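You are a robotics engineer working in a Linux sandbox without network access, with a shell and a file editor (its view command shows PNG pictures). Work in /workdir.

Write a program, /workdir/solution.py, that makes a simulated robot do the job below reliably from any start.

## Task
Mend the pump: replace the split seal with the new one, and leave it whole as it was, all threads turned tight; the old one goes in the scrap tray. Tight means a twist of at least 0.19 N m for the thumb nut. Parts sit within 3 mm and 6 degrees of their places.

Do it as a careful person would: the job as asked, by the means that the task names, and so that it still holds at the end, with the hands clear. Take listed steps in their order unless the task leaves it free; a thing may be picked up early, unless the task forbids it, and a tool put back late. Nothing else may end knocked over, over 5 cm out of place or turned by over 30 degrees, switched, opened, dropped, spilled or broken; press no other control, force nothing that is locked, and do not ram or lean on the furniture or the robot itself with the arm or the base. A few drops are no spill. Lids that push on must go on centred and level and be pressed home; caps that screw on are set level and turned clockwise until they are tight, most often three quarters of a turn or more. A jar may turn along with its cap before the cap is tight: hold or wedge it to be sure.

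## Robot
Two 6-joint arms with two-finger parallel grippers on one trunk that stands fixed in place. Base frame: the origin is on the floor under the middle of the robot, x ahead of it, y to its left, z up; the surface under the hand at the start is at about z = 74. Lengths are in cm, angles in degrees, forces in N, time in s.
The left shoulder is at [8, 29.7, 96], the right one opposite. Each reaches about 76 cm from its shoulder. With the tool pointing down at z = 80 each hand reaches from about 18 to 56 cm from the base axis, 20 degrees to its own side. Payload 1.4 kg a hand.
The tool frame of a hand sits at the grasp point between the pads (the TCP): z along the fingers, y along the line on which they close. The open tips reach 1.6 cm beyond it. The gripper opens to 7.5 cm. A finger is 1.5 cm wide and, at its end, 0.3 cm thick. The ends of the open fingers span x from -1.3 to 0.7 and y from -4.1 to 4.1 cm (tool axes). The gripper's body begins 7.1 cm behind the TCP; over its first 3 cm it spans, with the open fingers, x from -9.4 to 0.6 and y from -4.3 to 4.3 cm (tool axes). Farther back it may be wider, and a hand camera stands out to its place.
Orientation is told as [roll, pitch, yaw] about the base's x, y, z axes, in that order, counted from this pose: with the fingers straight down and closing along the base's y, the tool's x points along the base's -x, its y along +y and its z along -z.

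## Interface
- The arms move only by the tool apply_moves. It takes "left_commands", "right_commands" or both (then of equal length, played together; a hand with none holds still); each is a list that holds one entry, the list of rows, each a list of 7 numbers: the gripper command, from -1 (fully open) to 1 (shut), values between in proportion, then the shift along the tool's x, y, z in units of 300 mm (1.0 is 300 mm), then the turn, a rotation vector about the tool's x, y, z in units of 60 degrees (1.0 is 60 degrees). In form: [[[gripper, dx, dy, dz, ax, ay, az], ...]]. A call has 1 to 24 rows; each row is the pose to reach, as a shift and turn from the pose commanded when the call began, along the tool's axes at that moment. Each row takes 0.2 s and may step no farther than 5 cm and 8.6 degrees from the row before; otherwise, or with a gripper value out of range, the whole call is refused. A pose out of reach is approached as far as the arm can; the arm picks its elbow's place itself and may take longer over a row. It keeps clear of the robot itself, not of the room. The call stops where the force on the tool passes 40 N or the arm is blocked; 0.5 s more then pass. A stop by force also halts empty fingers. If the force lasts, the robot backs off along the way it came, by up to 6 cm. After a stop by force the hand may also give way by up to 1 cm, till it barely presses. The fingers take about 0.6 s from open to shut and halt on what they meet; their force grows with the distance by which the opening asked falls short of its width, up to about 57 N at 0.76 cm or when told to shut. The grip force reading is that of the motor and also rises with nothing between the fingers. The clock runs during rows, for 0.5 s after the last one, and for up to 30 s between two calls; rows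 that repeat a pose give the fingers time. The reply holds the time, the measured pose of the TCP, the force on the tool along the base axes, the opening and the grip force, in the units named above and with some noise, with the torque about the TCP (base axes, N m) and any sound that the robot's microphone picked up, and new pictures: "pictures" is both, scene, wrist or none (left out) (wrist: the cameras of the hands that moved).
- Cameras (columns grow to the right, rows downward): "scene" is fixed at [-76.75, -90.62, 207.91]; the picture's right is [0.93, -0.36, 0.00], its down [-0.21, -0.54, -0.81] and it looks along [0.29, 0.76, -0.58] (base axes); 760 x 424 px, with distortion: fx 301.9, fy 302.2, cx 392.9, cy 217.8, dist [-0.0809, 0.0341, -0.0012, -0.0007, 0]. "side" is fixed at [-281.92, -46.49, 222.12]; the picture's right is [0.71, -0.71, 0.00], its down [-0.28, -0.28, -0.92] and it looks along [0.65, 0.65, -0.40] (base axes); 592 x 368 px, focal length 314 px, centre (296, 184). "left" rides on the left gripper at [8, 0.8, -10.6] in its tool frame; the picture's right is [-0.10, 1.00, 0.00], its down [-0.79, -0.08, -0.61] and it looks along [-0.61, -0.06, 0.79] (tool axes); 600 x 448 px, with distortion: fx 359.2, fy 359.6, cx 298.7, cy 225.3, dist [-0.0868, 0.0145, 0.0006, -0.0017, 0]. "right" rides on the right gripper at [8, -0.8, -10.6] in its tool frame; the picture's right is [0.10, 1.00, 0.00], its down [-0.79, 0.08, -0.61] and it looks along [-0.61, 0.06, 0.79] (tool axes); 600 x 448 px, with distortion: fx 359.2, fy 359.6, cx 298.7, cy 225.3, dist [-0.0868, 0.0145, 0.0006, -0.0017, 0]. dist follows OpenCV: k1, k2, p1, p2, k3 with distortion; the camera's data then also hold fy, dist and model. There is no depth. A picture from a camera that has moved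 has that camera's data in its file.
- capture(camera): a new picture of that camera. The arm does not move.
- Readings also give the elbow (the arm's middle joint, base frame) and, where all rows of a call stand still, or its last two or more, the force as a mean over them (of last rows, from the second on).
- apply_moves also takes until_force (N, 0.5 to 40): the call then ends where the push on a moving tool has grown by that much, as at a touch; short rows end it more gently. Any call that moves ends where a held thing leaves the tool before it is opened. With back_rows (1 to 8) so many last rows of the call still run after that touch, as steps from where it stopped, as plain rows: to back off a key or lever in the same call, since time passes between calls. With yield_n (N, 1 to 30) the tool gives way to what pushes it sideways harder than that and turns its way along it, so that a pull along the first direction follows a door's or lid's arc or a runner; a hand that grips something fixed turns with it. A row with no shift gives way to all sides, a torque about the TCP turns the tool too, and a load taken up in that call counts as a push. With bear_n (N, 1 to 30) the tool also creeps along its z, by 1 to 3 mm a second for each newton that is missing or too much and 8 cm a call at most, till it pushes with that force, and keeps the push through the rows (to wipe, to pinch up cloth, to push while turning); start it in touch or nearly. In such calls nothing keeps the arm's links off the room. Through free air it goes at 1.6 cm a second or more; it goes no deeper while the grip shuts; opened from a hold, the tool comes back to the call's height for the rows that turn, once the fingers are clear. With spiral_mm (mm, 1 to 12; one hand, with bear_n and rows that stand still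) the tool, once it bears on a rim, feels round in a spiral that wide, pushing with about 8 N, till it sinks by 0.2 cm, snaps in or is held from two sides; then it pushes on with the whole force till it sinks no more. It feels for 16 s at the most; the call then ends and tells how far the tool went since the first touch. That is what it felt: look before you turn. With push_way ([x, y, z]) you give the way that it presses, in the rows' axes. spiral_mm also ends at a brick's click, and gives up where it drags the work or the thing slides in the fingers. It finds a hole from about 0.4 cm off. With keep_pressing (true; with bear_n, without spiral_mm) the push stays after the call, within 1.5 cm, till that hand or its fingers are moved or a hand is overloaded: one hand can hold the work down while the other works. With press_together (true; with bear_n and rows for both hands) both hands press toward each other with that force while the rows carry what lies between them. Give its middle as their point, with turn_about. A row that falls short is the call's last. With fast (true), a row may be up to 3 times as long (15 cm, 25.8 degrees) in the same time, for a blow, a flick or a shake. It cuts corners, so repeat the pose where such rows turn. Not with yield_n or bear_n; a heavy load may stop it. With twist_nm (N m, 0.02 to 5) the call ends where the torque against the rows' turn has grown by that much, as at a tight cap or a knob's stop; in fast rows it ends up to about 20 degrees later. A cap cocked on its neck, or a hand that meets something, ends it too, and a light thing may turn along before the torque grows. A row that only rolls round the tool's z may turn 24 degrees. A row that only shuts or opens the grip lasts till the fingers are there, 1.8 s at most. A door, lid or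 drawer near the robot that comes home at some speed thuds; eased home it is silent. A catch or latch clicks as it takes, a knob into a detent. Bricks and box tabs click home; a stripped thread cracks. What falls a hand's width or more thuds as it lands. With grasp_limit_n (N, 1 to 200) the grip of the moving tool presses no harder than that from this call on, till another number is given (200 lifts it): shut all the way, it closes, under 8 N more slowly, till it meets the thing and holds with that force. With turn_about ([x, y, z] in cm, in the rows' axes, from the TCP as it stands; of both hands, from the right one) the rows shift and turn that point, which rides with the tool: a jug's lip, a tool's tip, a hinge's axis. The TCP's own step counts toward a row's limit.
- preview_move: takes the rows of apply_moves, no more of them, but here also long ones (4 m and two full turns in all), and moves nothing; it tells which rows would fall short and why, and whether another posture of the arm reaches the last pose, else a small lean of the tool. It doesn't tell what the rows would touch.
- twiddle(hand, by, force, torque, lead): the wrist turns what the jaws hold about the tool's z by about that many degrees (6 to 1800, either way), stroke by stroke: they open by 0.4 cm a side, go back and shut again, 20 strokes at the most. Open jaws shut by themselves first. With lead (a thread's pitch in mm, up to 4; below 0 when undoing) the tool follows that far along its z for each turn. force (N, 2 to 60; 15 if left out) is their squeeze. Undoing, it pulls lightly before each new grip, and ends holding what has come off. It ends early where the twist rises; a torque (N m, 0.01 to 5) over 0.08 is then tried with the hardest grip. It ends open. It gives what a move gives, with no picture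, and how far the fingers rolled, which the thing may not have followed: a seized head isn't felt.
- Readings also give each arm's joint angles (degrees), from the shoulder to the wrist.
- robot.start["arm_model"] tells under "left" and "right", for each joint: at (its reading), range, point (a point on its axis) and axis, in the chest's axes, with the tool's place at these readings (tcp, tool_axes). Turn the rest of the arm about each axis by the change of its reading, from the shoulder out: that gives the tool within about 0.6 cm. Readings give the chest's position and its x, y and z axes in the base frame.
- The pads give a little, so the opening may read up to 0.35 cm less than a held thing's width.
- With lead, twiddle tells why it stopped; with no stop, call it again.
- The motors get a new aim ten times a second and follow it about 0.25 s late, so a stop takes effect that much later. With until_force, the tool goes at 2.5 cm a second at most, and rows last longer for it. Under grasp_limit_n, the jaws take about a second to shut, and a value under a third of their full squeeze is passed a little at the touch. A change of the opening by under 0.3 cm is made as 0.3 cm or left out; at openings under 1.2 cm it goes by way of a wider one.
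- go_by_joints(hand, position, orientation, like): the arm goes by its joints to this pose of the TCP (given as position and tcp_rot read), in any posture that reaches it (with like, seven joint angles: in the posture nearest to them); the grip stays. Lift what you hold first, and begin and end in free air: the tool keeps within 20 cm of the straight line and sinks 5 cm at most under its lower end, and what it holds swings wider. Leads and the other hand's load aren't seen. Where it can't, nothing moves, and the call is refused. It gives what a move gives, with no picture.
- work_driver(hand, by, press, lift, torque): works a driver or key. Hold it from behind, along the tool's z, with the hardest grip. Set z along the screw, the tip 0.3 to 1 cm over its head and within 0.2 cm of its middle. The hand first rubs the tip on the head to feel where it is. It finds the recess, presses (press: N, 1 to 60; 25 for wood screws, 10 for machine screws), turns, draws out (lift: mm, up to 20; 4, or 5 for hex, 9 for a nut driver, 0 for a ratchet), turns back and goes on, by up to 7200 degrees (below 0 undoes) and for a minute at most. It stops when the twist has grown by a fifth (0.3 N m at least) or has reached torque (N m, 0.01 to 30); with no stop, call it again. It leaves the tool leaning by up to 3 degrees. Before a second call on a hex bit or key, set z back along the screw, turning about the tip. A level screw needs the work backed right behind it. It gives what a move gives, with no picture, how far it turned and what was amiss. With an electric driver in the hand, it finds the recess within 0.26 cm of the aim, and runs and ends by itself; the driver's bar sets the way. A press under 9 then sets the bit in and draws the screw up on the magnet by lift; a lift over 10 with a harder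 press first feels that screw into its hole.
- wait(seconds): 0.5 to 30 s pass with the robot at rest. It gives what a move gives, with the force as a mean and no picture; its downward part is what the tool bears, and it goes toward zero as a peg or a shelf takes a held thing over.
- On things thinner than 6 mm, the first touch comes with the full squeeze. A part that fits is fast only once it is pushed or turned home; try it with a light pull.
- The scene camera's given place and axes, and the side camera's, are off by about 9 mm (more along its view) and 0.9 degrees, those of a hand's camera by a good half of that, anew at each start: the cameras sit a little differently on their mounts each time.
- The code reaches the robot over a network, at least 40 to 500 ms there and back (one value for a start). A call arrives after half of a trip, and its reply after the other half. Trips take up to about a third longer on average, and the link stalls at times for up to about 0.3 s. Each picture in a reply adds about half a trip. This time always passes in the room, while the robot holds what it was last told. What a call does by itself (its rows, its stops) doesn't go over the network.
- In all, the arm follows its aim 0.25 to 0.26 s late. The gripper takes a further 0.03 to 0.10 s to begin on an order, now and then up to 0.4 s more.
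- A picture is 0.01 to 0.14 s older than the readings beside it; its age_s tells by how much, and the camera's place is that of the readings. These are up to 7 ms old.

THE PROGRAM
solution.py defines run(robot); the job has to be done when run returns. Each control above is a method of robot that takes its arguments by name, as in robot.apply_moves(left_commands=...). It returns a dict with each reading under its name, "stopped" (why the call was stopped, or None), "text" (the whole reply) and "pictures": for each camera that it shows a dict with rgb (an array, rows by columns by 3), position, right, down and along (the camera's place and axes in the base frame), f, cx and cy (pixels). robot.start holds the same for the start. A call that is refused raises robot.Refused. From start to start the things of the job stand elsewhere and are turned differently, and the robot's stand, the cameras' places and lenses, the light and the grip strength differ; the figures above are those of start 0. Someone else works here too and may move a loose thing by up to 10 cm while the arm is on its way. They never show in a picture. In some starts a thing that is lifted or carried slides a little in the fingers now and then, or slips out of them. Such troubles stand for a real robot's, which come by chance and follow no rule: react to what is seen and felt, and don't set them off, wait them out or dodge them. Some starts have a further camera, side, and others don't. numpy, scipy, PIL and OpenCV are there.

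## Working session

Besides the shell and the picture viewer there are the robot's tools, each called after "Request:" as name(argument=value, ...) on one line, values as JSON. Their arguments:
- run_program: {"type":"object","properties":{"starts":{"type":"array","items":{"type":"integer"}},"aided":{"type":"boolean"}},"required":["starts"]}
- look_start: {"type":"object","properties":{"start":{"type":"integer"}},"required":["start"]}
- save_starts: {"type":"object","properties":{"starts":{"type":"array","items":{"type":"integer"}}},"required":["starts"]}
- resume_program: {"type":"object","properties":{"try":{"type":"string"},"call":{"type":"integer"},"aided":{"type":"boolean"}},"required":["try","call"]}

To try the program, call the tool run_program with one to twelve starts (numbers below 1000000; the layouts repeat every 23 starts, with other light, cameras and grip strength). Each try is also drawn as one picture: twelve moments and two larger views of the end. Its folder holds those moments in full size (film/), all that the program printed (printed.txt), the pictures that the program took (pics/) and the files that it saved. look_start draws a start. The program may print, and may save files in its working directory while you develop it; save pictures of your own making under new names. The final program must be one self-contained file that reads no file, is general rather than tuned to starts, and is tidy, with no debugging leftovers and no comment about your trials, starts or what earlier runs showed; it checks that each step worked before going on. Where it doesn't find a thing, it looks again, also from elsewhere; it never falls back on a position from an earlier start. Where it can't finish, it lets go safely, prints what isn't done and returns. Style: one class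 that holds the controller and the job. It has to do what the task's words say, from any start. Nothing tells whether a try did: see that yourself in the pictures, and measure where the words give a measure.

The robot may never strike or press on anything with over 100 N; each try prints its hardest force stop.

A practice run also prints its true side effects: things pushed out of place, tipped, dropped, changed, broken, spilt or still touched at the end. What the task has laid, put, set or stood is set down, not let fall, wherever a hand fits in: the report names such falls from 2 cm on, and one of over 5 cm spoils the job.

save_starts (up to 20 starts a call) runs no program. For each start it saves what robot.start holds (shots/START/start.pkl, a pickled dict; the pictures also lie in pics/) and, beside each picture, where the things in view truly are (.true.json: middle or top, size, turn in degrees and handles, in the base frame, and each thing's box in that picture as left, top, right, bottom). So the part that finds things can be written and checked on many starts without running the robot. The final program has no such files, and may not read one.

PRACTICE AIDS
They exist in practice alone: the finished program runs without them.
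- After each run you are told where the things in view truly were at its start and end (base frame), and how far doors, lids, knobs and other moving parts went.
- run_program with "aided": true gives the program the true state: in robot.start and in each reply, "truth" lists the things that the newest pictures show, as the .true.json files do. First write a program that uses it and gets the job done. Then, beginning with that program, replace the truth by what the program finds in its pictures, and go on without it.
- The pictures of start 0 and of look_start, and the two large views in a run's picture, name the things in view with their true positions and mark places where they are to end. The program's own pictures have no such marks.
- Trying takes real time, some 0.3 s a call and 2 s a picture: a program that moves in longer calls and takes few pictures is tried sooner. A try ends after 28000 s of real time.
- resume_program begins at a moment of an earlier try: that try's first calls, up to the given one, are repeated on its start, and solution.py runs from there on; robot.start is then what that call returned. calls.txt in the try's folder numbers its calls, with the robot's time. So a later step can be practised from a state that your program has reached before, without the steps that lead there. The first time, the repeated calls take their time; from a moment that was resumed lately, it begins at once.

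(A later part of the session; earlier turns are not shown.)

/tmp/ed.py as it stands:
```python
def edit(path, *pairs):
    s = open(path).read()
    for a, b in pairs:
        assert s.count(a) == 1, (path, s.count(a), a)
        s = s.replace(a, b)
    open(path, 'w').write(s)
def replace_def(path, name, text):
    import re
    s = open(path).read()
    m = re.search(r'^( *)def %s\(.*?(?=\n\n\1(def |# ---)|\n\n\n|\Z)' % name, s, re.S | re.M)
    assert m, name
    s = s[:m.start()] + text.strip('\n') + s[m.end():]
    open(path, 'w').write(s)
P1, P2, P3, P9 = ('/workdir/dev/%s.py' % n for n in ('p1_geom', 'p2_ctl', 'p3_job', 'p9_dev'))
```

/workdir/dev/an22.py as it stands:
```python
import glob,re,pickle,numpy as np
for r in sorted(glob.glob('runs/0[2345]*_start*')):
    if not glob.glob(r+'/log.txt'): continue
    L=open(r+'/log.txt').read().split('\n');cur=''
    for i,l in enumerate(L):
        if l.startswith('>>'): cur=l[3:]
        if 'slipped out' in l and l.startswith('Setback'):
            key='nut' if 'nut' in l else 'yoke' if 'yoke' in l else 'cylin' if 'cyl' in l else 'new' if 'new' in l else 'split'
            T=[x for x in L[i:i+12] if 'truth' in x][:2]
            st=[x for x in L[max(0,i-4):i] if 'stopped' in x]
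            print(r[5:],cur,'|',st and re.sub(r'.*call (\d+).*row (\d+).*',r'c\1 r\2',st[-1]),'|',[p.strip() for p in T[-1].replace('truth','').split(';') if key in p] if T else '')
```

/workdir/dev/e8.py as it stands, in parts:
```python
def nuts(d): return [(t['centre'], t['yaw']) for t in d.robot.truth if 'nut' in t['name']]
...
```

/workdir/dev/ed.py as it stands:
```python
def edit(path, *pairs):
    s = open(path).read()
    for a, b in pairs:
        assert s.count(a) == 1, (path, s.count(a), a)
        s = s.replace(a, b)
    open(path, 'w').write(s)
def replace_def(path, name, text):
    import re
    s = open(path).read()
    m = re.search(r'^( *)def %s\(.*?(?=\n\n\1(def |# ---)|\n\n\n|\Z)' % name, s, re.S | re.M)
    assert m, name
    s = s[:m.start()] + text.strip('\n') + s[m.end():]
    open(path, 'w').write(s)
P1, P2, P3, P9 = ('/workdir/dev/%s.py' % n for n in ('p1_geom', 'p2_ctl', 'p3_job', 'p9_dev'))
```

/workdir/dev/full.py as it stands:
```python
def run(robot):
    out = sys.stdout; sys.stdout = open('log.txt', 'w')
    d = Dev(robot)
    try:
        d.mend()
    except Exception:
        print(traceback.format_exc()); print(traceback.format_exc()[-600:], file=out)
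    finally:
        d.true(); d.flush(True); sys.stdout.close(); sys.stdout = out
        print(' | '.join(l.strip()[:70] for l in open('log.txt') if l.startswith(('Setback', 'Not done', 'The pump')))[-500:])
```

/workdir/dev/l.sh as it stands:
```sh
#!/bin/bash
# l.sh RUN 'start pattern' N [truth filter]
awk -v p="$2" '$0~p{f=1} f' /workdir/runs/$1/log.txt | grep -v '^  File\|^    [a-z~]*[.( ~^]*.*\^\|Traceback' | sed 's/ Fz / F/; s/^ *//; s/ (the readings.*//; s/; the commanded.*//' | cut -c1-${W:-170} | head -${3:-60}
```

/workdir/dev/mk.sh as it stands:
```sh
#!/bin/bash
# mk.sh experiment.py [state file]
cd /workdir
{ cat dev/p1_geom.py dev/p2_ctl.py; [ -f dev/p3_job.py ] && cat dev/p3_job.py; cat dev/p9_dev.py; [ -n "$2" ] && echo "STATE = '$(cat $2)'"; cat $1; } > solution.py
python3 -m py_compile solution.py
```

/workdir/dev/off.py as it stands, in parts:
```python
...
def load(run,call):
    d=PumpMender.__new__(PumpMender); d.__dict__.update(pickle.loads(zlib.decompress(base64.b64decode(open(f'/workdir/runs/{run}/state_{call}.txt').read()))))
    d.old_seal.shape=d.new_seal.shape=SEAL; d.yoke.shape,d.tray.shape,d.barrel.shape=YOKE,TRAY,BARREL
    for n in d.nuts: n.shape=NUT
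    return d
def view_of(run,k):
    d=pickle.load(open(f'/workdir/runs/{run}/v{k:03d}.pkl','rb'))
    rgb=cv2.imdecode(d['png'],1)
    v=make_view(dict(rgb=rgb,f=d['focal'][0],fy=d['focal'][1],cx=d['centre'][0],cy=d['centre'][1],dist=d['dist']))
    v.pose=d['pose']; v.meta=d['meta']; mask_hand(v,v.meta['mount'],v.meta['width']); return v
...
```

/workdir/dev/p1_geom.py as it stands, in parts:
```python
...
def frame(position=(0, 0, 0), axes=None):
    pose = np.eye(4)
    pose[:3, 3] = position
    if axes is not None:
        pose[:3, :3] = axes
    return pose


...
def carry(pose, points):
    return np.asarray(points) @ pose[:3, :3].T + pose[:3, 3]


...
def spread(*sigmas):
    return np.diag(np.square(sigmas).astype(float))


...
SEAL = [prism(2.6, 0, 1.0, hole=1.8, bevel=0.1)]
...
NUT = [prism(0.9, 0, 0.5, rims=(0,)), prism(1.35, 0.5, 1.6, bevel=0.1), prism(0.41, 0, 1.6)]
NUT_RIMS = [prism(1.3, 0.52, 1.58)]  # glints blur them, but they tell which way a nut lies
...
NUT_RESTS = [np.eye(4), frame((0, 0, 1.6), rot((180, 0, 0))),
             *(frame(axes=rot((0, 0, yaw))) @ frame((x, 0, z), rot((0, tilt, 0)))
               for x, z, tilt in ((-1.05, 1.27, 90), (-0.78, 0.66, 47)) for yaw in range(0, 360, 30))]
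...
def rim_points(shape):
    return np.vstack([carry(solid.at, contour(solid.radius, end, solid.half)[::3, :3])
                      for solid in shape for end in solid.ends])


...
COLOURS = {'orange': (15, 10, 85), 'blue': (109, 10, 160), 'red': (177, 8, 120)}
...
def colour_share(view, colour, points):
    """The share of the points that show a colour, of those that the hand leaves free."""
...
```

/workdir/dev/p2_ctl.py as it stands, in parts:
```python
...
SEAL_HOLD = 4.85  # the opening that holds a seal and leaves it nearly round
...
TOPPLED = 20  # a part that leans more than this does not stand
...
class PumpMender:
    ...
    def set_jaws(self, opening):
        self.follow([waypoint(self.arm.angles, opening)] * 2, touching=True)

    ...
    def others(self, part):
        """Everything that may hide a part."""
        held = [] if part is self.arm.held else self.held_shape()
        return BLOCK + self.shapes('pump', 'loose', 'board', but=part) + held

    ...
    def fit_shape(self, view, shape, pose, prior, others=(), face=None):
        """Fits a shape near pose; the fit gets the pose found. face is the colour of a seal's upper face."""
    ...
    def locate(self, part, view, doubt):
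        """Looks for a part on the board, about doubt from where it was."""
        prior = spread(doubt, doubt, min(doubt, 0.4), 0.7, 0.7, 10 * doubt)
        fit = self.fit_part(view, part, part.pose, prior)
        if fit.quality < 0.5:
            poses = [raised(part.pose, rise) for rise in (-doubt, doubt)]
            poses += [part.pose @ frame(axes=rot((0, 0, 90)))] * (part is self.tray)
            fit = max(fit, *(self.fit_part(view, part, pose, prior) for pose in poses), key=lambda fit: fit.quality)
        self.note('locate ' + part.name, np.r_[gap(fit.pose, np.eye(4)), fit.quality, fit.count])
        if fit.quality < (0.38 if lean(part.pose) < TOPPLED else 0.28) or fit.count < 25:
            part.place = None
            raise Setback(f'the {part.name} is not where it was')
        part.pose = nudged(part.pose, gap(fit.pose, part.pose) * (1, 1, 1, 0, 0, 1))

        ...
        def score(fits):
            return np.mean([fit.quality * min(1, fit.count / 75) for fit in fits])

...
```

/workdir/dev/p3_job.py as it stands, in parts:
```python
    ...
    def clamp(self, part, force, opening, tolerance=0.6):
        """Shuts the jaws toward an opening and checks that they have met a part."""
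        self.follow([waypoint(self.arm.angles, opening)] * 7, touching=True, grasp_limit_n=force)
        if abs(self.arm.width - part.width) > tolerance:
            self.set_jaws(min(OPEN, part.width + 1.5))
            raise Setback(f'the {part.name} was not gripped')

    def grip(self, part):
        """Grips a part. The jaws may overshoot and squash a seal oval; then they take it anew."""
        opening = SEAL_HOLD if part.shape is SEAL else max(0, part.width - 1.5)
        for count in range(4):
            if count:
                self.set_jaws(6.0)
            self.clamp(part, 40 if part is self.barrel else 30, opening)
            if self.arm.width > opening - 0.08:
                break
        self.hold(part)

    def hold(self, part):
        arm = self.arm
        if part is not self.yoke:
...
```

Request:
resume_program(try="055_start46", call=88, aided=true)

```text
start 46: the program ran to its end; ended at 423 s after 77 calls; force stops 0; side effects: none; picture: runs/059_start46/film.png
truly, at the start (base frame, cm): new seal middle [52.9, 2.8, 75.3], turned 132.0 degrees; pump cylinder middle [49.0, 16.0, 82.2], turned -90.0 degrees; pump piston middle [49.0, 16.0, 85.0], turned -90.0 degrees; stroke spacer middle [49.0, 16.0, 82.2], turned -90.0 degrees; guide bush middle [49.0, 16.0, 86.0], turned -90.0 degrees; pump yoke middle [49.0, 16.0, 86.9], turned -90.0 degrees; thumb nut middle [49.0, 20.5, 88.2], turned -90.0 degrees; thumb nut middle [49.0, 11.5, 88.2], turned -90.0 degrees; split seal middle [49.0, 16.0, 78.5], turned -90.0 degrees; scrap tray top [58.0, -10.5, 75.2], turned -90.0 degrees; orange cloth middle [44.4, -32.3, 76.5], its own corners [[53.0, -29.8, 74.5], [51.2, -36.8, 74.5], [47.8, -36.5, 75.0], [38.3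, -24.0, 74.5]], 26% lying open; cloth tray middle [46.0, -32.5, 75.2], turned -90.0 degrees; scrap tray middle [58.0, -10.5, 76.2], turned -90.0 degrees; valve block middle [49.0, 16.0, 81.8], turned -90.0 degrees; service board middle [49.0, 16.0, 74.4], turned -90.0 degrees
truly, at the end (base frame, cm): new seal middle [52.9, 2.8, 75.3], turned 132.0 degrees; pump cylinder middle [49.0, 16.0, 82.2], turned -90.0 degrees; pump piston middle [49.0, 16.0, 85.0], turned -90.0 degrees; stroke spacer middle [49.0, 16.0, 82.2], turned -90.0 degrees; guide bush middle [49.0, 16.0, 86.0], turned -90.0 degrees; pump yoke middle [49.0, 16.0, 86.9], turned -90.0 degrees; thumb nut middle [49.0, 11.5, 88.9], turned 128.0 degrees; split seal middle [49.0, 16.0, 78.5], turned -90.0 degrees; scrap tray top [58.0, -10.5, 75.2], turned -90.0 degrees; orange cloth middle [44.4, -32.3, 76.5], its own corners [[53.0, -29.8, 74.5], [51.2, -36.8, 74.5], [47.8, -36.5, 75.0], [38.3, -24.0, 74.5]], 26% lying open; cloth tray middle [46.0, -32.5, 75.2], turned -90.0 degrees; valve block middle [49.0, 16.0, 81.8], turned -90.0 degrees; service board middle [49.0, 16.0, 74.4], turned -90.0 degrees
truly, parts that move: pink mailer front wall turns from 90 (shut) to 0 (open) degrees: 0 at the start, 0 to 0 on the way, 0 at the end; pink mailer right front ear turns from 90 (shut) to 0 (open) degrees: -0 at the start, -0 to -0 on the way, -0 at the end; pink mailer right outer wall turns from 90 (shut) to 0 (open) degrees: -0 at the start, -0 to -0 on the way, -0 at the end
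The pump is mended, and the old seal lies in the scrap tray.
```

```bash
cd /workdir; W=135 dev/l.sh 059_start46 '' 80 | sed 's/truth.*nut -9,26.7,0.8;/truth/; s/; split.*//'
```

```text
truth new 3.9,-13.2,0.5; cylin 0,0,7.4; yoke 0,0,12.1 y-91; nut -7.4,10.8,0.8 t180; block 0,0,7 y-90
>> right nut: None -> pump call 88 t 241.9 left
rests 36 47 29 29 29 20 29 34 33 33 26 23 28 31 26 23 28 32 33 38 33 35 29 25 22 24 142 F0.0 w 7.51 v42 r0.50/332
rests 40 46 25 22 26 31 26 27 22 19 24 24 25 25 27 32 26 28 31 29 28 32 26 32 26 24 143 F0.5 w 7.51 v43 r0.59/551
rests 38 45 29 28 28 32 23 30 29 33 33 31 19 31 32 31 29 25 26 32 39 40 39 36 28 24 142 F2.0 w 7.51 v44 r0.55/270
examined -7.85 10.83 1.96 179.4 0.01 0.01 0.46 F2.0 w 7.51 v44 r0.55/270
truth nut -7.4,10.8,0.8 t180
>> right nut: board -> pump call 96 t 266.9 left
locate right nut -7.42 10.76 1.73 -179.55 0.34 -0.65 0.6 88 F1.3 w 4.81 v45 r0.56/391
locate right nut -7.38 10.77 1.83 -179.58 0.37 -0.68 0.5 88 F1.4 w 4.81 v46 r0.55/327
pick 0.05 -0.16 -1.34 F1.4 w 4.81 v46 r0.55/327
locate right nut -7.38 10.78 1.83 -179.56 0.37 -0.63 0.56 84 F1.9 w 4.81 v47 r0.54/270
pick -0.12 -0.1 -0.16 F1.9 w 4.81 v47 r0.54/270
held -7.29 10.81 4.32 67.01 -161.15 3.25 0.44 F-2.0 w 2.58 v48 r0.54/394
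truth nut -7.3,10.7,2.9 t180
>> right nut: hand -> pump call 105 t 284.9 left
sits 42 -0.29 -0.03 0.64 F-2.0 w 2.58 v48 r0.54/394
held -9.41 20.86 3.01 -70.38 92.78 50.57 0.54 F1.9 w 2.58 v49 X0.00/0
truth nut -8.7,21.6,1.2 t90; block 0,0,7 y-90
>> right nut: None -> pump call 111 t 296.7 left
rests 25 23 23 19 34 33 20 27 25 26 25 22 18 23 24 16 20 21 21 22 31 21 23 20 22 21 141 F0.6 w 7.48 v51 r0.50/212
rests 26 26 29 26 32 31 26 27 30 28 27 26 23 23 30 23 25 27 28 24 27 29 23 20 16 25 143 F0.6 w 7.48 v52 X0.44/128
rests 28 28 28 32 47 46 25 26 33 33 36 29 25 25 24 25 25 24 24 28 36 40 41 32 28 25 144 F0.7 w 7.48 v53 X0.00/0
examined -8.92 20.85 1.31 89.91 0.26 0.97 0.38 F0.7 w 7.48 v53 X0.00/0
truth nut -8.7,21.6,1.2 t90; block 0,0,7 y-90
>> right nut: board -> pump call 119 t 323.2 left
locate right nut -8.94 20.93 1.14 -60.31 74.33 60.53 0.3 85 F-0.3 w 4.81 v54 X0.00/0
locate right nut -8.98 21.09 0.8 -60.79 74.07 61.01 0.33 85 F1.6 w 4.81 v55 X0.00/0
pick 0.16 0.26 -1.77 F1.6 w 4.81 v55 X0.00/0
locate right nut -8.95 21.05 0.97 -60.86 74.04 61.07 0.4 85 F2.3 w 4.81 v56 X0.00/0
pick 0.05 0.08 -0.05 F2.3 w 4.81 v56 X0.00/0
held -8.99 21.07 3.52 -57.2 71.22 62.14 0.51 F-2.4 w 2.44 v57 X0.00/0
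truth new 3.9,-13.2,0.5; cylin 0,0,7.4; yoke 0,0,12.1 y-91; nut -8.7,26.6,0.8; nut -8.8,21.7,3.4 t90; block 0,0,7 y-90
>> right nut: hand -> pump call 128 t 340.4 left
sits 42 0.26 -0.07 0.9 F-2.4 w 2.44 v57 X0.00/0
held -9.48 20.66 2.89 -12.49 19.24 75.1 0.48 F-4.2 w 2.44 v58 X0.00/0
truth new 3.9,-13.2,0.5; cylin 0,0,7.4; yoke 0,0,12.1 y-91; nut -8.7,26.6,0.8; nut -9.3,20.8,0.8; block 0,0,7 y-90
>> right nut: None -> pump call 134 t 352.7 left
rests 35 24 21 16 20 19 18 18 23 19 22 17 18 19 24 23 20 24 18 19 18 29 22 27 19 17 133 F1.2 w 7.45 v60 X0.54/137
rests 65 48 26 26 23 31 32 37 31 28 19 25 33 34 23 22 24 31 32 34 34 26 25 22 27 27 144 F-0.4 w 7.45 v61 r0.50/263
rests 59 43 30 31 34 26 24 19 29 38 39 31 26 18 24 29 26 25 21 27 35 47 46 32 29 24 143 F0.2 w 7.45 v62 X0.00/0
examined -9.18 20.76 -0.09 0.13 0 0 0.53 F0.2 w 7.45 v62 X0.00/0
truth new 3.9,-13.2,0.5; cylin 0,0,7.4; yoke 0,0,12.1 y-91; nut -8.7,26.6,0.8; nut -9.3,20.8,0.8; block 0,0,7 y-90
>> right nut: board -> pump call 142 t 378.6 left
locate right nut -9.21 20.63 -0.17 -0.17 -0.09 0 0.51 72 F0.7 w 4.99 v63 r0.58/444
locate right nut -9.16 20.58 -0.09 -0.05 -0.01 0 0.44 74 F1.7 w 4.99 v64 r0.56/424
pick 0.07 0 -1.49 F1.7 w 4.99 v64 r0.56/424
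locate right nut -9.15 20.62 -0.08 -0.07 0.07 0 0.52 76 F1.2 w 4.99 v65 r0.53/344
pick 0.16 0.1 0.1 F1.2 w 4.99 v65 r0.53/344
held -9.22 20.56 2.38 0.5 1.12 -59.6 0.52 F-2.5 w 2.44 v66 r0.58/180
truth new 3.9,-13.2,0.5; cylin 0,0,7.4; pisto 0,0,10.2; yoke 0,0,12.1 y-91; nut -8.7,26.6,0.8; nut -9.4,20.7,3.2
>> right nut: hand -> pump call 151 t 397.6 left
sits 21.13 0.01 0.01 1 F-2.5 w 2.44 v66 r0.58/180
held -0.37 -4.38 16.15 0.17 0.93 0.38 0.63 F1.9 w 2.44 v67 r0.60/657
sits 21.23 0.06 0.01 0.96 F1.9 w 2.44 v67 r0.60/657
held -0.18 -4.37 14.99 0.2 0.41 0 0.56 F0.6 w 2.44 v68 r0.58/681
line 0.21 -0.19 0 0.99 F0.6 w 2.44 v68 r0.58/681
held -0.1 -4.49 14.99 -0.35 0.63 0.02 0.62 F-0.9 w 2.44 v69 r0.58/670
line 0.14 -0.07 0 0.99 F-0.9 w 2.44 v69 r0.58/670
held 0.05 -4.52 15.02 -0.55 0.35 0.06 0.66 F-0.6 w 2.44 v70 r0.55/652
line -0.01 -0.03 0 1.02 F-0.6 w 2.44 v70 r0.55/652
held -0.04 -4.48 13.36 -0.05 1.41 0.08 0.6 F1.1 w 2.44 v71 r0.59/703
right nut 0.01 -4.5 13.27 0.5 -0.02 0 0.63 F-0.3 w 3.86 v72 r0.59/405
The pump is mended, and the old seal lies in the scrap tray.
truth new 3.9,-13.2,0.5; cylin 0,0,7.4; pisto 0,0,10.2; yoke 0,0,12.1 y-90; nut 0,-4.5,14.1
```

```bash
cd /workdir; grep -n "def examine" -A26 dev/p2_ctl.py; cat > dev/an29.py <<'E'
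exec(open("/workdir/dev/off.py").read())
from multiprocessing import Pool
names=['up','flip']+['s%d'%y for y in range(0,360,30)]+['c%d'%y for y in range(0,360,30)]
A,B=('055_start39',85),('055_start46',88)
cases=[('side',A,'058_start39',(70,71,72),(-6.8,-7.8)),('side',A,'058_start39',(83,84,85),(-6.8,-7.8)),('side',B,'059_start46',(51,52,53),(-9,21)),
 ('j',A,'058_start39',(39,40,41),(-13.8,6.8)),('j',A,'058_start39',(42,43,44),(-13.5,-6)),('j',A,'058_start39',(45,46,47),(4,-11.8)),('j',A,'058_start39',(58,59,60),(4,-11.8)),('j',A,'058_start39',(48,49,50),(-17,32)),('j',A,'058_start39',(51,52,53),(5.2,-20)),('j',A,'058_start39',(62,63,64),(5.2,-20)),
 ('flip',B,'059_start46',(42,43,44),(-8,11)),('up',B,'059_start46',(60,61,62),(-9,21))]
def job(a):
    tag,st,run,ks,p=a
    d=load(*st); nut=d.nuts[1]; T=[]
    for k in ks:
        v=view_of(run,k)
        T.append([(f.quality,f.count) for f in [d.fit_shape(v,NUT+NUT_RIMS,frame((*p,0))@r,spread(.8,.8,.4,1,1,10),d.others(nut)) for r in NUT_RESTS]])
    T=np.array(T); out='%s %s'%(tag,ks)
    for n in (75,120):
        m=(T[...,0]*np.minimum(1,T[...,1]/n)).mean(0); o=np.argsort(-m)
        out+=' | %s:%.2f %s %s:%.2f'%(names[o[0]],m[o[0]],T[:,o[0],1].astype(int),names[o[1]],m[o[1]])
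    return out
with Pool(2) as P: print('\n'.join(P.map(job,cases)))
E
OMP_NUM_THREADS=1 python3 dev/an29.py
```

```text
538:    def examine(self, nut, points):
539-        """Looks closely, from up to three sides, whether a nut lies at the first untried point, and which way up."""
540-        def score(fits):
541-            return np.mean([fit.quality * min(1, fit.count / 75) for fit in fits])
542-
543-        points = [point for point in points if sum(norm(point - other) < 2.5 for other in self.examined) < 2]
544-        if not points:
545-            return
546-        self.examined.append(points[0])
547-        table, prior, others = [], spread(0.8, 0.8, 0.4, 1, 1, 10), self.others(nut)
548-        for view in self.views_of(points[0], near=True):
549-            self.register(view, 4)
550-            fits = [self.fit_shape(view, NUT + NUT_RIMS, frame(points[0]) @ rest, prior, others) for rest in NUT_RESTS]
551-            self.note('rests', [round(100 * fit.quality) for fit in fits] + [fits[0].count])
552-            if fits[0].count > 45:
553-                table.append(fits)
554-            if len(table) == 3:
555-                break
556-        fits = max(zip(*table), key=score, default=None)
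557-        if fits and score(fits) > 0.34:
558-            pose = max(fits, key=lambda fit: score([fit])).pose
559-            self.note('examined', np.r_[pose[:3, 3], lean(pose), pose[:2, 2], score(fits)])
560-            if clearance(pose[None, :3, 3], others) > 0.2:
561-                nut.pose, nut.place = pose, 'board'
562-
563-    def spot_in_tray(self, part, view):
564-        if part is self.old_seal and self.tray.place and self.new_seal.place == 'pump':
side (70, 71, 72) | s150:0.39 [142 149 152] c90:0.32 | s150:0.39 [142 149 152] c90:0.32
side (83, 84, 85) | s150:0.39 [142 149 152] c120:0.33 | s150:0.39 [142 149 152] c120:0.33
side (51, 52, 53) | s90:0.36 [143 148 149] s60:0.34 | s90:0.36 [143 148 149] s60:0.34
j (39, 40, 41) | s90:0.29 [151 146 145] s270:0.26 | s90:0.29 [151 146 145] s270:0.26
j (42, 43, 44) | s90:0.24 [150 137 142] c270:0.23 | s90:0.24 [150 137 142] c270:0.23
j (45, 46, 47) | c30:0.34 [151  84 119] c60:0.33 | c60:0.33 [145 133 154] c0:0.30
j (58, 59, 60) | c0:0.37 [151 149 153] c60:0.31 | c0:0.37 [151 149 153] c60:0.31
j (48, 49, 50) | c210:0.24 [131 132 132] s270:0.24 | c210:0.24 [131 132 132] c240:0.24
j (51, 52, 53) | c270:0.40 [153 144 151] c0:0.34 | c270:0.40 [153 144 151] c0:0.34
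j (62, 63, 64) | c0:0.32 [152 148 144] c120:0.29 | c0:0.32 [152 148 144] c120:0.29
flip (42, 43, 44) | flip:0.46 [145 146 146] up:0.38 | flip:0.46 [145 146 146] up:0.38
up (60, 61, 62) | up:0.54 [133 144 143] flip:0.39 | up:0.54 [133 144 143] flip:0.39
```

```bash
cd /workdir; python3 - <<'E'
s=open('dev/an29.py').read()
a=s.index('def job'); b=s.index('with Pool')
s=s[:a]+'''def job(a):
    tag,st,run,ks,p=a
    d=load(*st); nut=d.nuts[1]; T=[]; V=[view_of(run,k) for k in ks]
    for v in V:
        T.append([d.fit_shape(v,NUT+NUT_RIMS,frame((*p,0))@r,spread(.8,.8,.4,1,1,10),d.others(nut)) for r in NUT_RESTS])
    m=np.array([[f.quality*min(1,f.count/120) for f in F] for F in T]).mean(0); o=np.argmax(m)
    C=np.array([carry(F[o].pose,(0,0,1)) for F in T])
    col=[max(colour_share(v,c,carry(F[o].pose,rim_points(NUT))) for c in COLOURS) for v,F in zip(V,T)]
    return '%s %s %s:%.2f spread %.2f off %.2f colour %s'%(tag,ks,names[o],m[o],norm(C-C.mean(0),axis=1).mean(),norm(C.mean(0)[:2]-p),np.array(col))
'''+s[b:]
open('dev/an29.py','w').write(s)
E
OMP_NUM_THREADS=1 python3 dev/an29.py
```

```text
side (70, 71, 72) s150:0.39 spread 0.16 off 0.37 colour [0. 0. 0.]
side (83, 84, 85) s150:0.39 spread 0.12 off 0.50 colour [0. 0. 0.]
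side (51, 52, 53) s90:0.36 spread 0.12 off 0.79 colour [0. 0. 0.]
j (39, 40, 41) s90:0.29 spread 0.50 off 1.63 colour [0. 0. 0.]
j (42, 43, 44) s90:0.24 spread 0.52 off 0.92 colour [0. 0. 0.]
j (45, 46, 47) c60:0.33 spread 1.97 off 0.14 colour [0.   0.   0.15]
j (58, 59, 60) c0:0.37 spread 0.57 off 0.32 colour [0. 0. 0.]
j (48, 49, 50) c210:0.24 spread 0.39 off 1.64 colour [0.   0.01 0.  ]
j (51, 52, 53) c270:0.40 spread 0.72 off 0.94 colour [0.24 0.79 0.52]
j (62, 63, 64) c0:0.32 spread 2.12 off 0.48 colour [0.   0.69 0.78]
flip (42, 43, 44) flip:0.46 spread 0.23 off 0.32 colour [0. 0. 0.]
up (60, 61, 62) up:0.54 spread 0.11 off 0.18 colour [0. 0. 0.]
```

```bash
cd /workdir; python3 - <<'E'
exec(open('/workdir/dev/ed.py').read())
edit(P2,("""            return np.mean([fit.quality * min(1, fit.count / 75) for fit in fits])
""","""            heads = np.array([carry(fit.pose, (0, 0, 1)) for fit in fits])
            scatter = norm(heads - heads.mean(0), axis=1).mean()
            return np.mean([fit.quality * min(1, fit.count / 120) for fit in fits]) - 0.12 * scatter
"""),("if fits[0].count > 45:","if fits[0].count > 90:"),("if fits and score(fits) > 0.34:","if fits and score(fits) > 0.3:"),
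("< TOPPLED else 0.28)","< TOPPLED else 0.25)"))
E
ls runs/055_start36/state_* | sed 's/.*_//; s/.txt//' | sort -n | tail -8 | xargs; grep -n "slipped" -B8 -A3 runs/055_start36/log.txt | cut -c1-150 | head -20; grep -n "stopped" -B6 -A4 runs/055_start47/log.txt | cut -c1-170 | head -50; dev/mk.sh dev/full.py runs/055_start36/state_504.txt
```

```text
467 480 494 504 527 548 571 592
315-    pick -0.1 0.1 -1.45 Fz 1.3 w 7.5 v179 r0.54/459
316-    locate old seal -7.52 -7.94 -0.06 -0.2 -0.27 25.77 0.76 138 Fz 4.7 w 7.5 v180 r0.53/427
317-    pick -0.04 0.1 -0.11 Fz 4.7 w 7.5 v180 r0.53/427
318-    held -7.43 -8.07 2.31 -0.4 0.1 36.74 0.77 Fz -3.4 w 4.83 v181 r0.52/245
319-     truth new 0,0.1,3.7; cylin 0,0.1,7.4; pisto 0,0.1,10.2; yoke 0,0.1,12.1 y-90; nut 0,4.5,13.4; nut -0.1,-4.5,13.4; split -7.5,-8,2.8; block 0,
320->> old seal: hand -> tray call 494 t 969.7 right
321-    locate scrap tray 9.44 -26.26 -0.82 -0.61 0.13 -0.05 0.55 186 Fz -0.8 w 4.82 v182 X0.00/0
322-    locate scrap tray 9.83 -25.88 -0.75 -0.48 0.07 0.32 0.61 207 Fz 1.8 w 4.8 v183 X0.00/0
323:Setback: the old seal slipped out of the fingers.
324-     truth new 0,0.1,3.7; cylin 0,0.1,7.4; pisto 0,0.1,10.2; yoke 0,0.1,12.1 y-90; nut 0,4.5,13.4; nut -0.1,-4.5,13.4; split 9.7,-27.4,0.9; block 
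325-     truth new 0,0.1,3.7; cylin 0,0.1,7.4; pisto 0,0.1,10.2; yoke 0,0.1,12.1 y-90; nut 0,4.5,13.4; nut -0.1,-4.5,13.4; split 9.7,-27.4,0.9; block 
326->> old seal: None -> tray call 504 t 985.4 right
69-    rock 0.18 -0.55 5.68 Fz -3.4 w 5.1 v57 r0.51/426
70-    rock -0.08 -0.58 5.72 Fz -5.0 w 5.1 v57 r0.51/426
71-    old seal -0.01 -0.07 4.19 0.76 -0.7 0 0.71 Fz 0.1 w 7.0 v58 r0.51/312
72-    rock -0.01 -0.68 4.78 Fz -3.4 w 5.1 v59 r0.57/306
73-    rock -0.04 -0.71 4.79 Fz -3.7 w 5.1 v59 r0.57/306
74-    rock 0.28 -0.71 5.28 Fz -4.3 w 4.93 v59 r0.57/306
75:   [call 153 stopped: stopped in row 1 (left hand): the held thing left the tool; the commanded pose is now the measured one]
76-    left on pump 0 Fz 0.2 w 4.42 v60 r0.53/315
77-    held -0.14 0.23 9.28 -0.57 2.29 -89.93 0.71 Fz 0.2 w 4.42 v61 r0.60/281
78-     truth new 5.6,-12.6,0.5; cylin -2.9,12.9,3.2; pisto -2.9,13,6 t1; yoke 6.8,17.2,0.5 y-90; nut -3.2,27,0.8; nut -3.2,21,0.8; split -0.1,0.2,16.5 t2; block 0,0,7 y-
79->> old seal: hand -> board call 157 t 315.7 left
--
126-    tips -0.25 -0.11 5.71 Fz 12.6 w 4.19 v89 r0.59/295
127-    new seal -0.14 -0.02 4.64 -1.06 -2.97 -0.24 0.74 Fz -2.6 w 4.19 v90 r0.60/276
128-    tips -0.23 -0.39 5.85 Fz 3.1 w 4.19 v91 r0.56/295
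129-    tips -0.3 0.11 4.91 Fz 22.8 w 4.19 v91 r0.56/295
130-    new seal -0.03 -0.08 3.98 -15.84 -0.48 -0.04 0.7 Fz -3.0 w 4.19 v92 r0.62/294
131-    tips -0.11 -0.97 5.33 Fz 1.3 w 3.78 v93 r0.55/296
132:   [call 247 stopped: stopped in row 4 (left hand): the force on the tool passed its limit at 42 N (the readings are from after the stop); the commanded pose is now t
133:Setback: stopped in row 4 (left hand): the force on the tool passed its limit at 42 N (the readings are from after the stop); the commanded pose is now the measured o
134-     truth new -0.1,0,3.7; cylin -2.9,12.8,3.2; pisto -2.9,12.9,6 t1; yoke 6.8,17.1,0.5 y-90; nut -3.2,26.9,0.8; nut -3.2,20.9,0.8; split -6.4,-10.1,0.5; block 0,0,7 
135-     truth new 0,0,3.7; cylin -2.9,12.8,3.2; pisto -2.9,12.9,6 t1; yoke 6.8,17.1,0.5 y-90; nut -3.2,26.9,0.8; nut -3.2,20.9,0.8; split -6.4,-10.1,0.5; block 0,0,7 y-9
136->> new seal: loose -> pump call 250 t 417.6 left
137-    tips -0.06 -1.11 5.33 Fz -0.8 w 3.78 v97 r0.59/262
```

Request:
resume_program(try="055_start36", call=504, aided=true)

```text
start 36: the program ran to its end; ended at 997 s after 3 calls; force stops 0; side effects: none; picture: runs/060_start36/film.png
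truly, at the start (base frame, cm): new seal middle [48.8, 1.3, 75.3], turned 8.0 degrees; pump cylinder middle [44.0, 16.0, 82.2], turned -90.0 degrees; pump piston middle [44.0, 16.0, 85.0], turned -90.0 degrees; stroke spacer middle [44.0, 16.0, 82.2], turned -90.0 degrees; guide bush middle [44.0, 16.0, 86.0], turned -90.0 degrees; pump yoke middle [44.0, 16.0, 86.9], turned -90.0 degrees; thumb nut middle [44.0, 20.5, 88.2], turned -90.0 degrees; thumb nut middle [44.0, 11.5, 88.2], turned -90.0 degrees; split seal middle [44.0, 16.0, 78.5], turned -90.0 degrees; scrap tray top [53.0, -10.5, 75.2], turned -90.0 degrees; orange cloth middle [39.4, -32.3, 76.5], its own corners [[48.0, -29.8, 74.5], [46.2, -36.8, 74.5], [42.8, -36.5, 75.0], [33.3, -24.0, 74.5]], 26% lying open; cloth tray middle [41.0, -32.5, 75.2], turned -90.0 degrees; scrap tray middle [53.0, -10.5, 76.2], turned -90.0 degrees; valve block middle [44.0, 16.0, 81.8], turned -90.0 degrees; service board middle [44.0, 16.0, 74.4], turned -90.0 degrees; mailer leaflet middle [55.8, -31.1, 53.3], turned 0.0 degrees
truly, at the end (base frame, cm): new seal middle [44.0, 16.1, 78.5], turned -51.0 degrees; pump cylinder middle [44.0, 16.1, 82.2], turned -90.0 degrees; pump piston middle [44.0, 16.1, 85.0], turned -90.0 degrees; stroke spacer middle [44.0, 16.0, 82.2], turned -90.0 degrees; guide bush middle [44.0, 16.1, 86.0], turned -89.0 degrees; pump yoke middle [44.0, 16.1, 86.9], turned -90.0 degrees; thumb nut middle [44.0, 20.5, 88.2], turned -180.0 degrees; thumb nut middle [43.9, 11.5, 88.2], turned 74.0 degrees; split seal middle [53.7, -11.4, 75.7], turned 11.0 degrees; scrap tray top [53.0, -10.5, 75.2], turned -90.0 degrees; orange cloth middle [39.4, -32.3, 76.5], its own corners [[48.0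, -29.8, 74.5], [46.2, -36.8, 74.5], [42.8, -36.5, 75.0], [33.3, -24.0, 74.5]], 26% lying open; cloth tray middle [41.0, -32.5, 75.2], turned -90.0 degrees; valve block middle [44.0, 16.0, 81.8], turned -90.0 degrees; service board middle [44.0, 16.0, 74.4], turned -90.0 degrees; scrap tray middle [53.0, -10.5, 76.2], turned -90.0 degrees
truly, parts that move: pink mailer right front ear turns from 90 (shut) to 0 (open) degrees: -0 at the start, -0 to -0 on the way, -0 at the end; pink mailer right outer wall turns from 90 (shut) to 0 (open) degrees: -0 at the start, -0 to -0 on the way, -0 at the end
The pump is mended, and the old seal lies in the scrap tray.
```

```bash
cd /workdir; W=135 dev/l.sh 060_start36 '' 20
```

```text
truth new 0,0.1,3.7; cylin 0,0.1,7.4; pisto 0,0.1,10.2; yoke 0,0.1,12.1 y-90; nut 0,4.5,13.4; nut -0.1,-4.5,13.4; split 9.7,-27.4,0.9; 
>> old seal: None -> tray call 504 t 985.7 right
on pump old seal -0.03 0.01 3.3 0.98 -0.21 0 0 57 F1.5 w 7.5 v187 r0.52/693
in tray 0.69 275 0.26 F1.5 w 7.5 v187 r0.52/693
The pump is mended, and the old seal lies in the scrap tray.
truth new 0,0.1,3.7; cylin 0,0.1,7.4; pisto 0,0.1,10.2; yoke 0,0.1,12.1 y-90; nut 0,4.5,13.4; nut -0.1,-4.5,13.4; split 9.7,-27.4,0.9; 
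```

```bash
cd /workdir; python3 dev/an22.py 2>&1 | grep -i 'seal' | grep '^05[0-5]\|^04[6-9]' | cut -c1-130; python3 - <<'E'
import pickle,numpy as np
for run in ('055_start36','055_start47'):
    st,L=pickle.load(open(f'/workdir/runs/{run}/log.pkl','rb'))
    import re
    txt=open(f'/workdir/runs/{run}/log.txt').read()
    c=int(re.findall(r'old seal: hand -> tray call (\d+)',txt)[0])
    print(run)
    for i in range(c-4,c+9):
        k,kw,r=L[i]; print('  ',i+1,k,len(kw.get('right_commands',[[]])[0]),r.get('time_s'),r.get('right_position'),r.get('right_gripper_width'),r.get('right_gripper_force'),r.get('stopped'))
E
```

```text
050_start25 new seal: hand -> pump call 204 t 425.4 left | [] | ['new 0.6,-0.6,4.9 t29']
055_start36 old seal: hand -> tray call 494 t 969.7 right | [] | ['split 9.7,-27.4,0.9']
055_start47 old seal: hand -> tray call 527 t 866.3 right | [] | ['split 9.5,-26.9,0.9']
055_start48 new seal: hand -> pump call 209 t 411.2 left | [] | ['new 0.3,-0.4,4.9 t29']
055_start53 new seal: hand -> pump call 227 t 405.3 left | [] | ['new -5.7,-10.9,0.5 t180']
055_start53 new seal: hand -> pump call 251 t 439.7 left | [] | ['new -5.6,-11.2,0.5 t180']
055_start36
   491 apply_moves 2 965.9 [36.24, 7.87, 76.7] 5.98 0.0 None
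   492 apply_moves 7 968.1 [36.27, 7.94, 76.75] 4.84 1.5 None
   493 apply_moves 4 969.7 [36.41, 7.92, 79.32] 4.83 1.0 None
   494 capture 0 None None None None None
   495 apply_moves 12 973.7 [53.44, -11.42, 82.37] 4.82 1.1 None
   496 capture 0 None None None None None
   497 apply_moves 3 975.8 [53.22, -10.42, 80.21] 4.8 0.1 None
   498 capture 0 None None None None None
   499 capture 0 None None None None None
   500 apply_moves 2 979.1 [53.19, -10.46, 80.14] 6.01 0.0 None
   501 apply_moves 4 980.7 [53.31, -10.54, 83.11] 6.01 0.1 None
   502 capture 0 None None None None None
   503 apply_moves 17 985.4 [36.56, 6.64, 97.66] 7.5 0.1 None
055_start47
   524 apply_moves 2 863.0 [32.18, 1.52, 77.3] 5.98 0.0 None
   525 apply_moves 7 864.9 [32.24, 1.48, 77.3] 4.83 0.0 None
   526 apply_moves 4 866.3 [32.6, 1.2, 79.82] 4.86 1.2 None
   527 capture 0 None None None None None
   528 apply_moves 10 869.4 [47.91, -16.04, 83.17] 4.83 0.2 None
   529 capture 0 None None None None None
   530 apply_moves 3 870.9 [48.15, -15.23, 81.08] 4.83 0.1 None
   531 capture 0 None None None None None
   532 capture 0 None None None None None
   533 apply_moves 2 873.3 [48.15, -15.21, 81.12] 6.03 0.0 None
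   534 apply_moves 3 874.5 [48.41, -15.2, 83.95] 6.03 0.2 None
   535 capture 0 None None None None None
   536 apply_moves 17 878.7 [31.19, 2.87, 98.14] 7.5 0.1 None
```

```bash
cd /workdir; python3 - <<'E'
exec(open('/workdir/dev/ed.py').read())
replace_def(P3,'grip','''    def grip(self, part):
        """Grips a part. The jaws may overshoot and squash a seal oval; then they take it anew."""
        opening = max(0, part.width - 1.5)
        if part.shape is SEAL:
            opening = SEAL_HOLD - 0.35 * (part is self.old_seal)  # being split, the old one is softer
        for count in range(4):
            if count:
                self.set_jaws(6.0)
            self.clamp(part, 40 if part is self.barrel else 30, opening, 1.2 if part.shape is SEAL else 0.6)
            if self.arm.width > opening - 0.08 or part is self.old_seal:
                break
        self.hold(part)
''')
E
grep -h "not gripped" -B4 runs/055_start40/log.txt | cut -c1-140; dev/mk.sh dev/full.py; for f in p1_geom p2_ctl p3_job; do cp dev/$f.py dev/${f%%_*}_v11.py; done
```

```text
    locate new seal 9.32 -10.62 0.14 0.26 -0.02 -0.02 0.87 144 Fz 0.9 w 7.27 v67 X0.62/71
    pick -0.15 0.21 -1.64 Fz 0.9 w 7.27 v67 X0.62/71
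    locate new seal 9.26 -10.64 0.12 0.33 -0.01 -0.02 0.87 142 Fz 3.4 w 7.27 v68 X0.62/59
    pick 0.02 0.08 -0.01 Fz 3.4 w 7.27 v68 X0.62/59
Setback: the new seal was not gripped.
```

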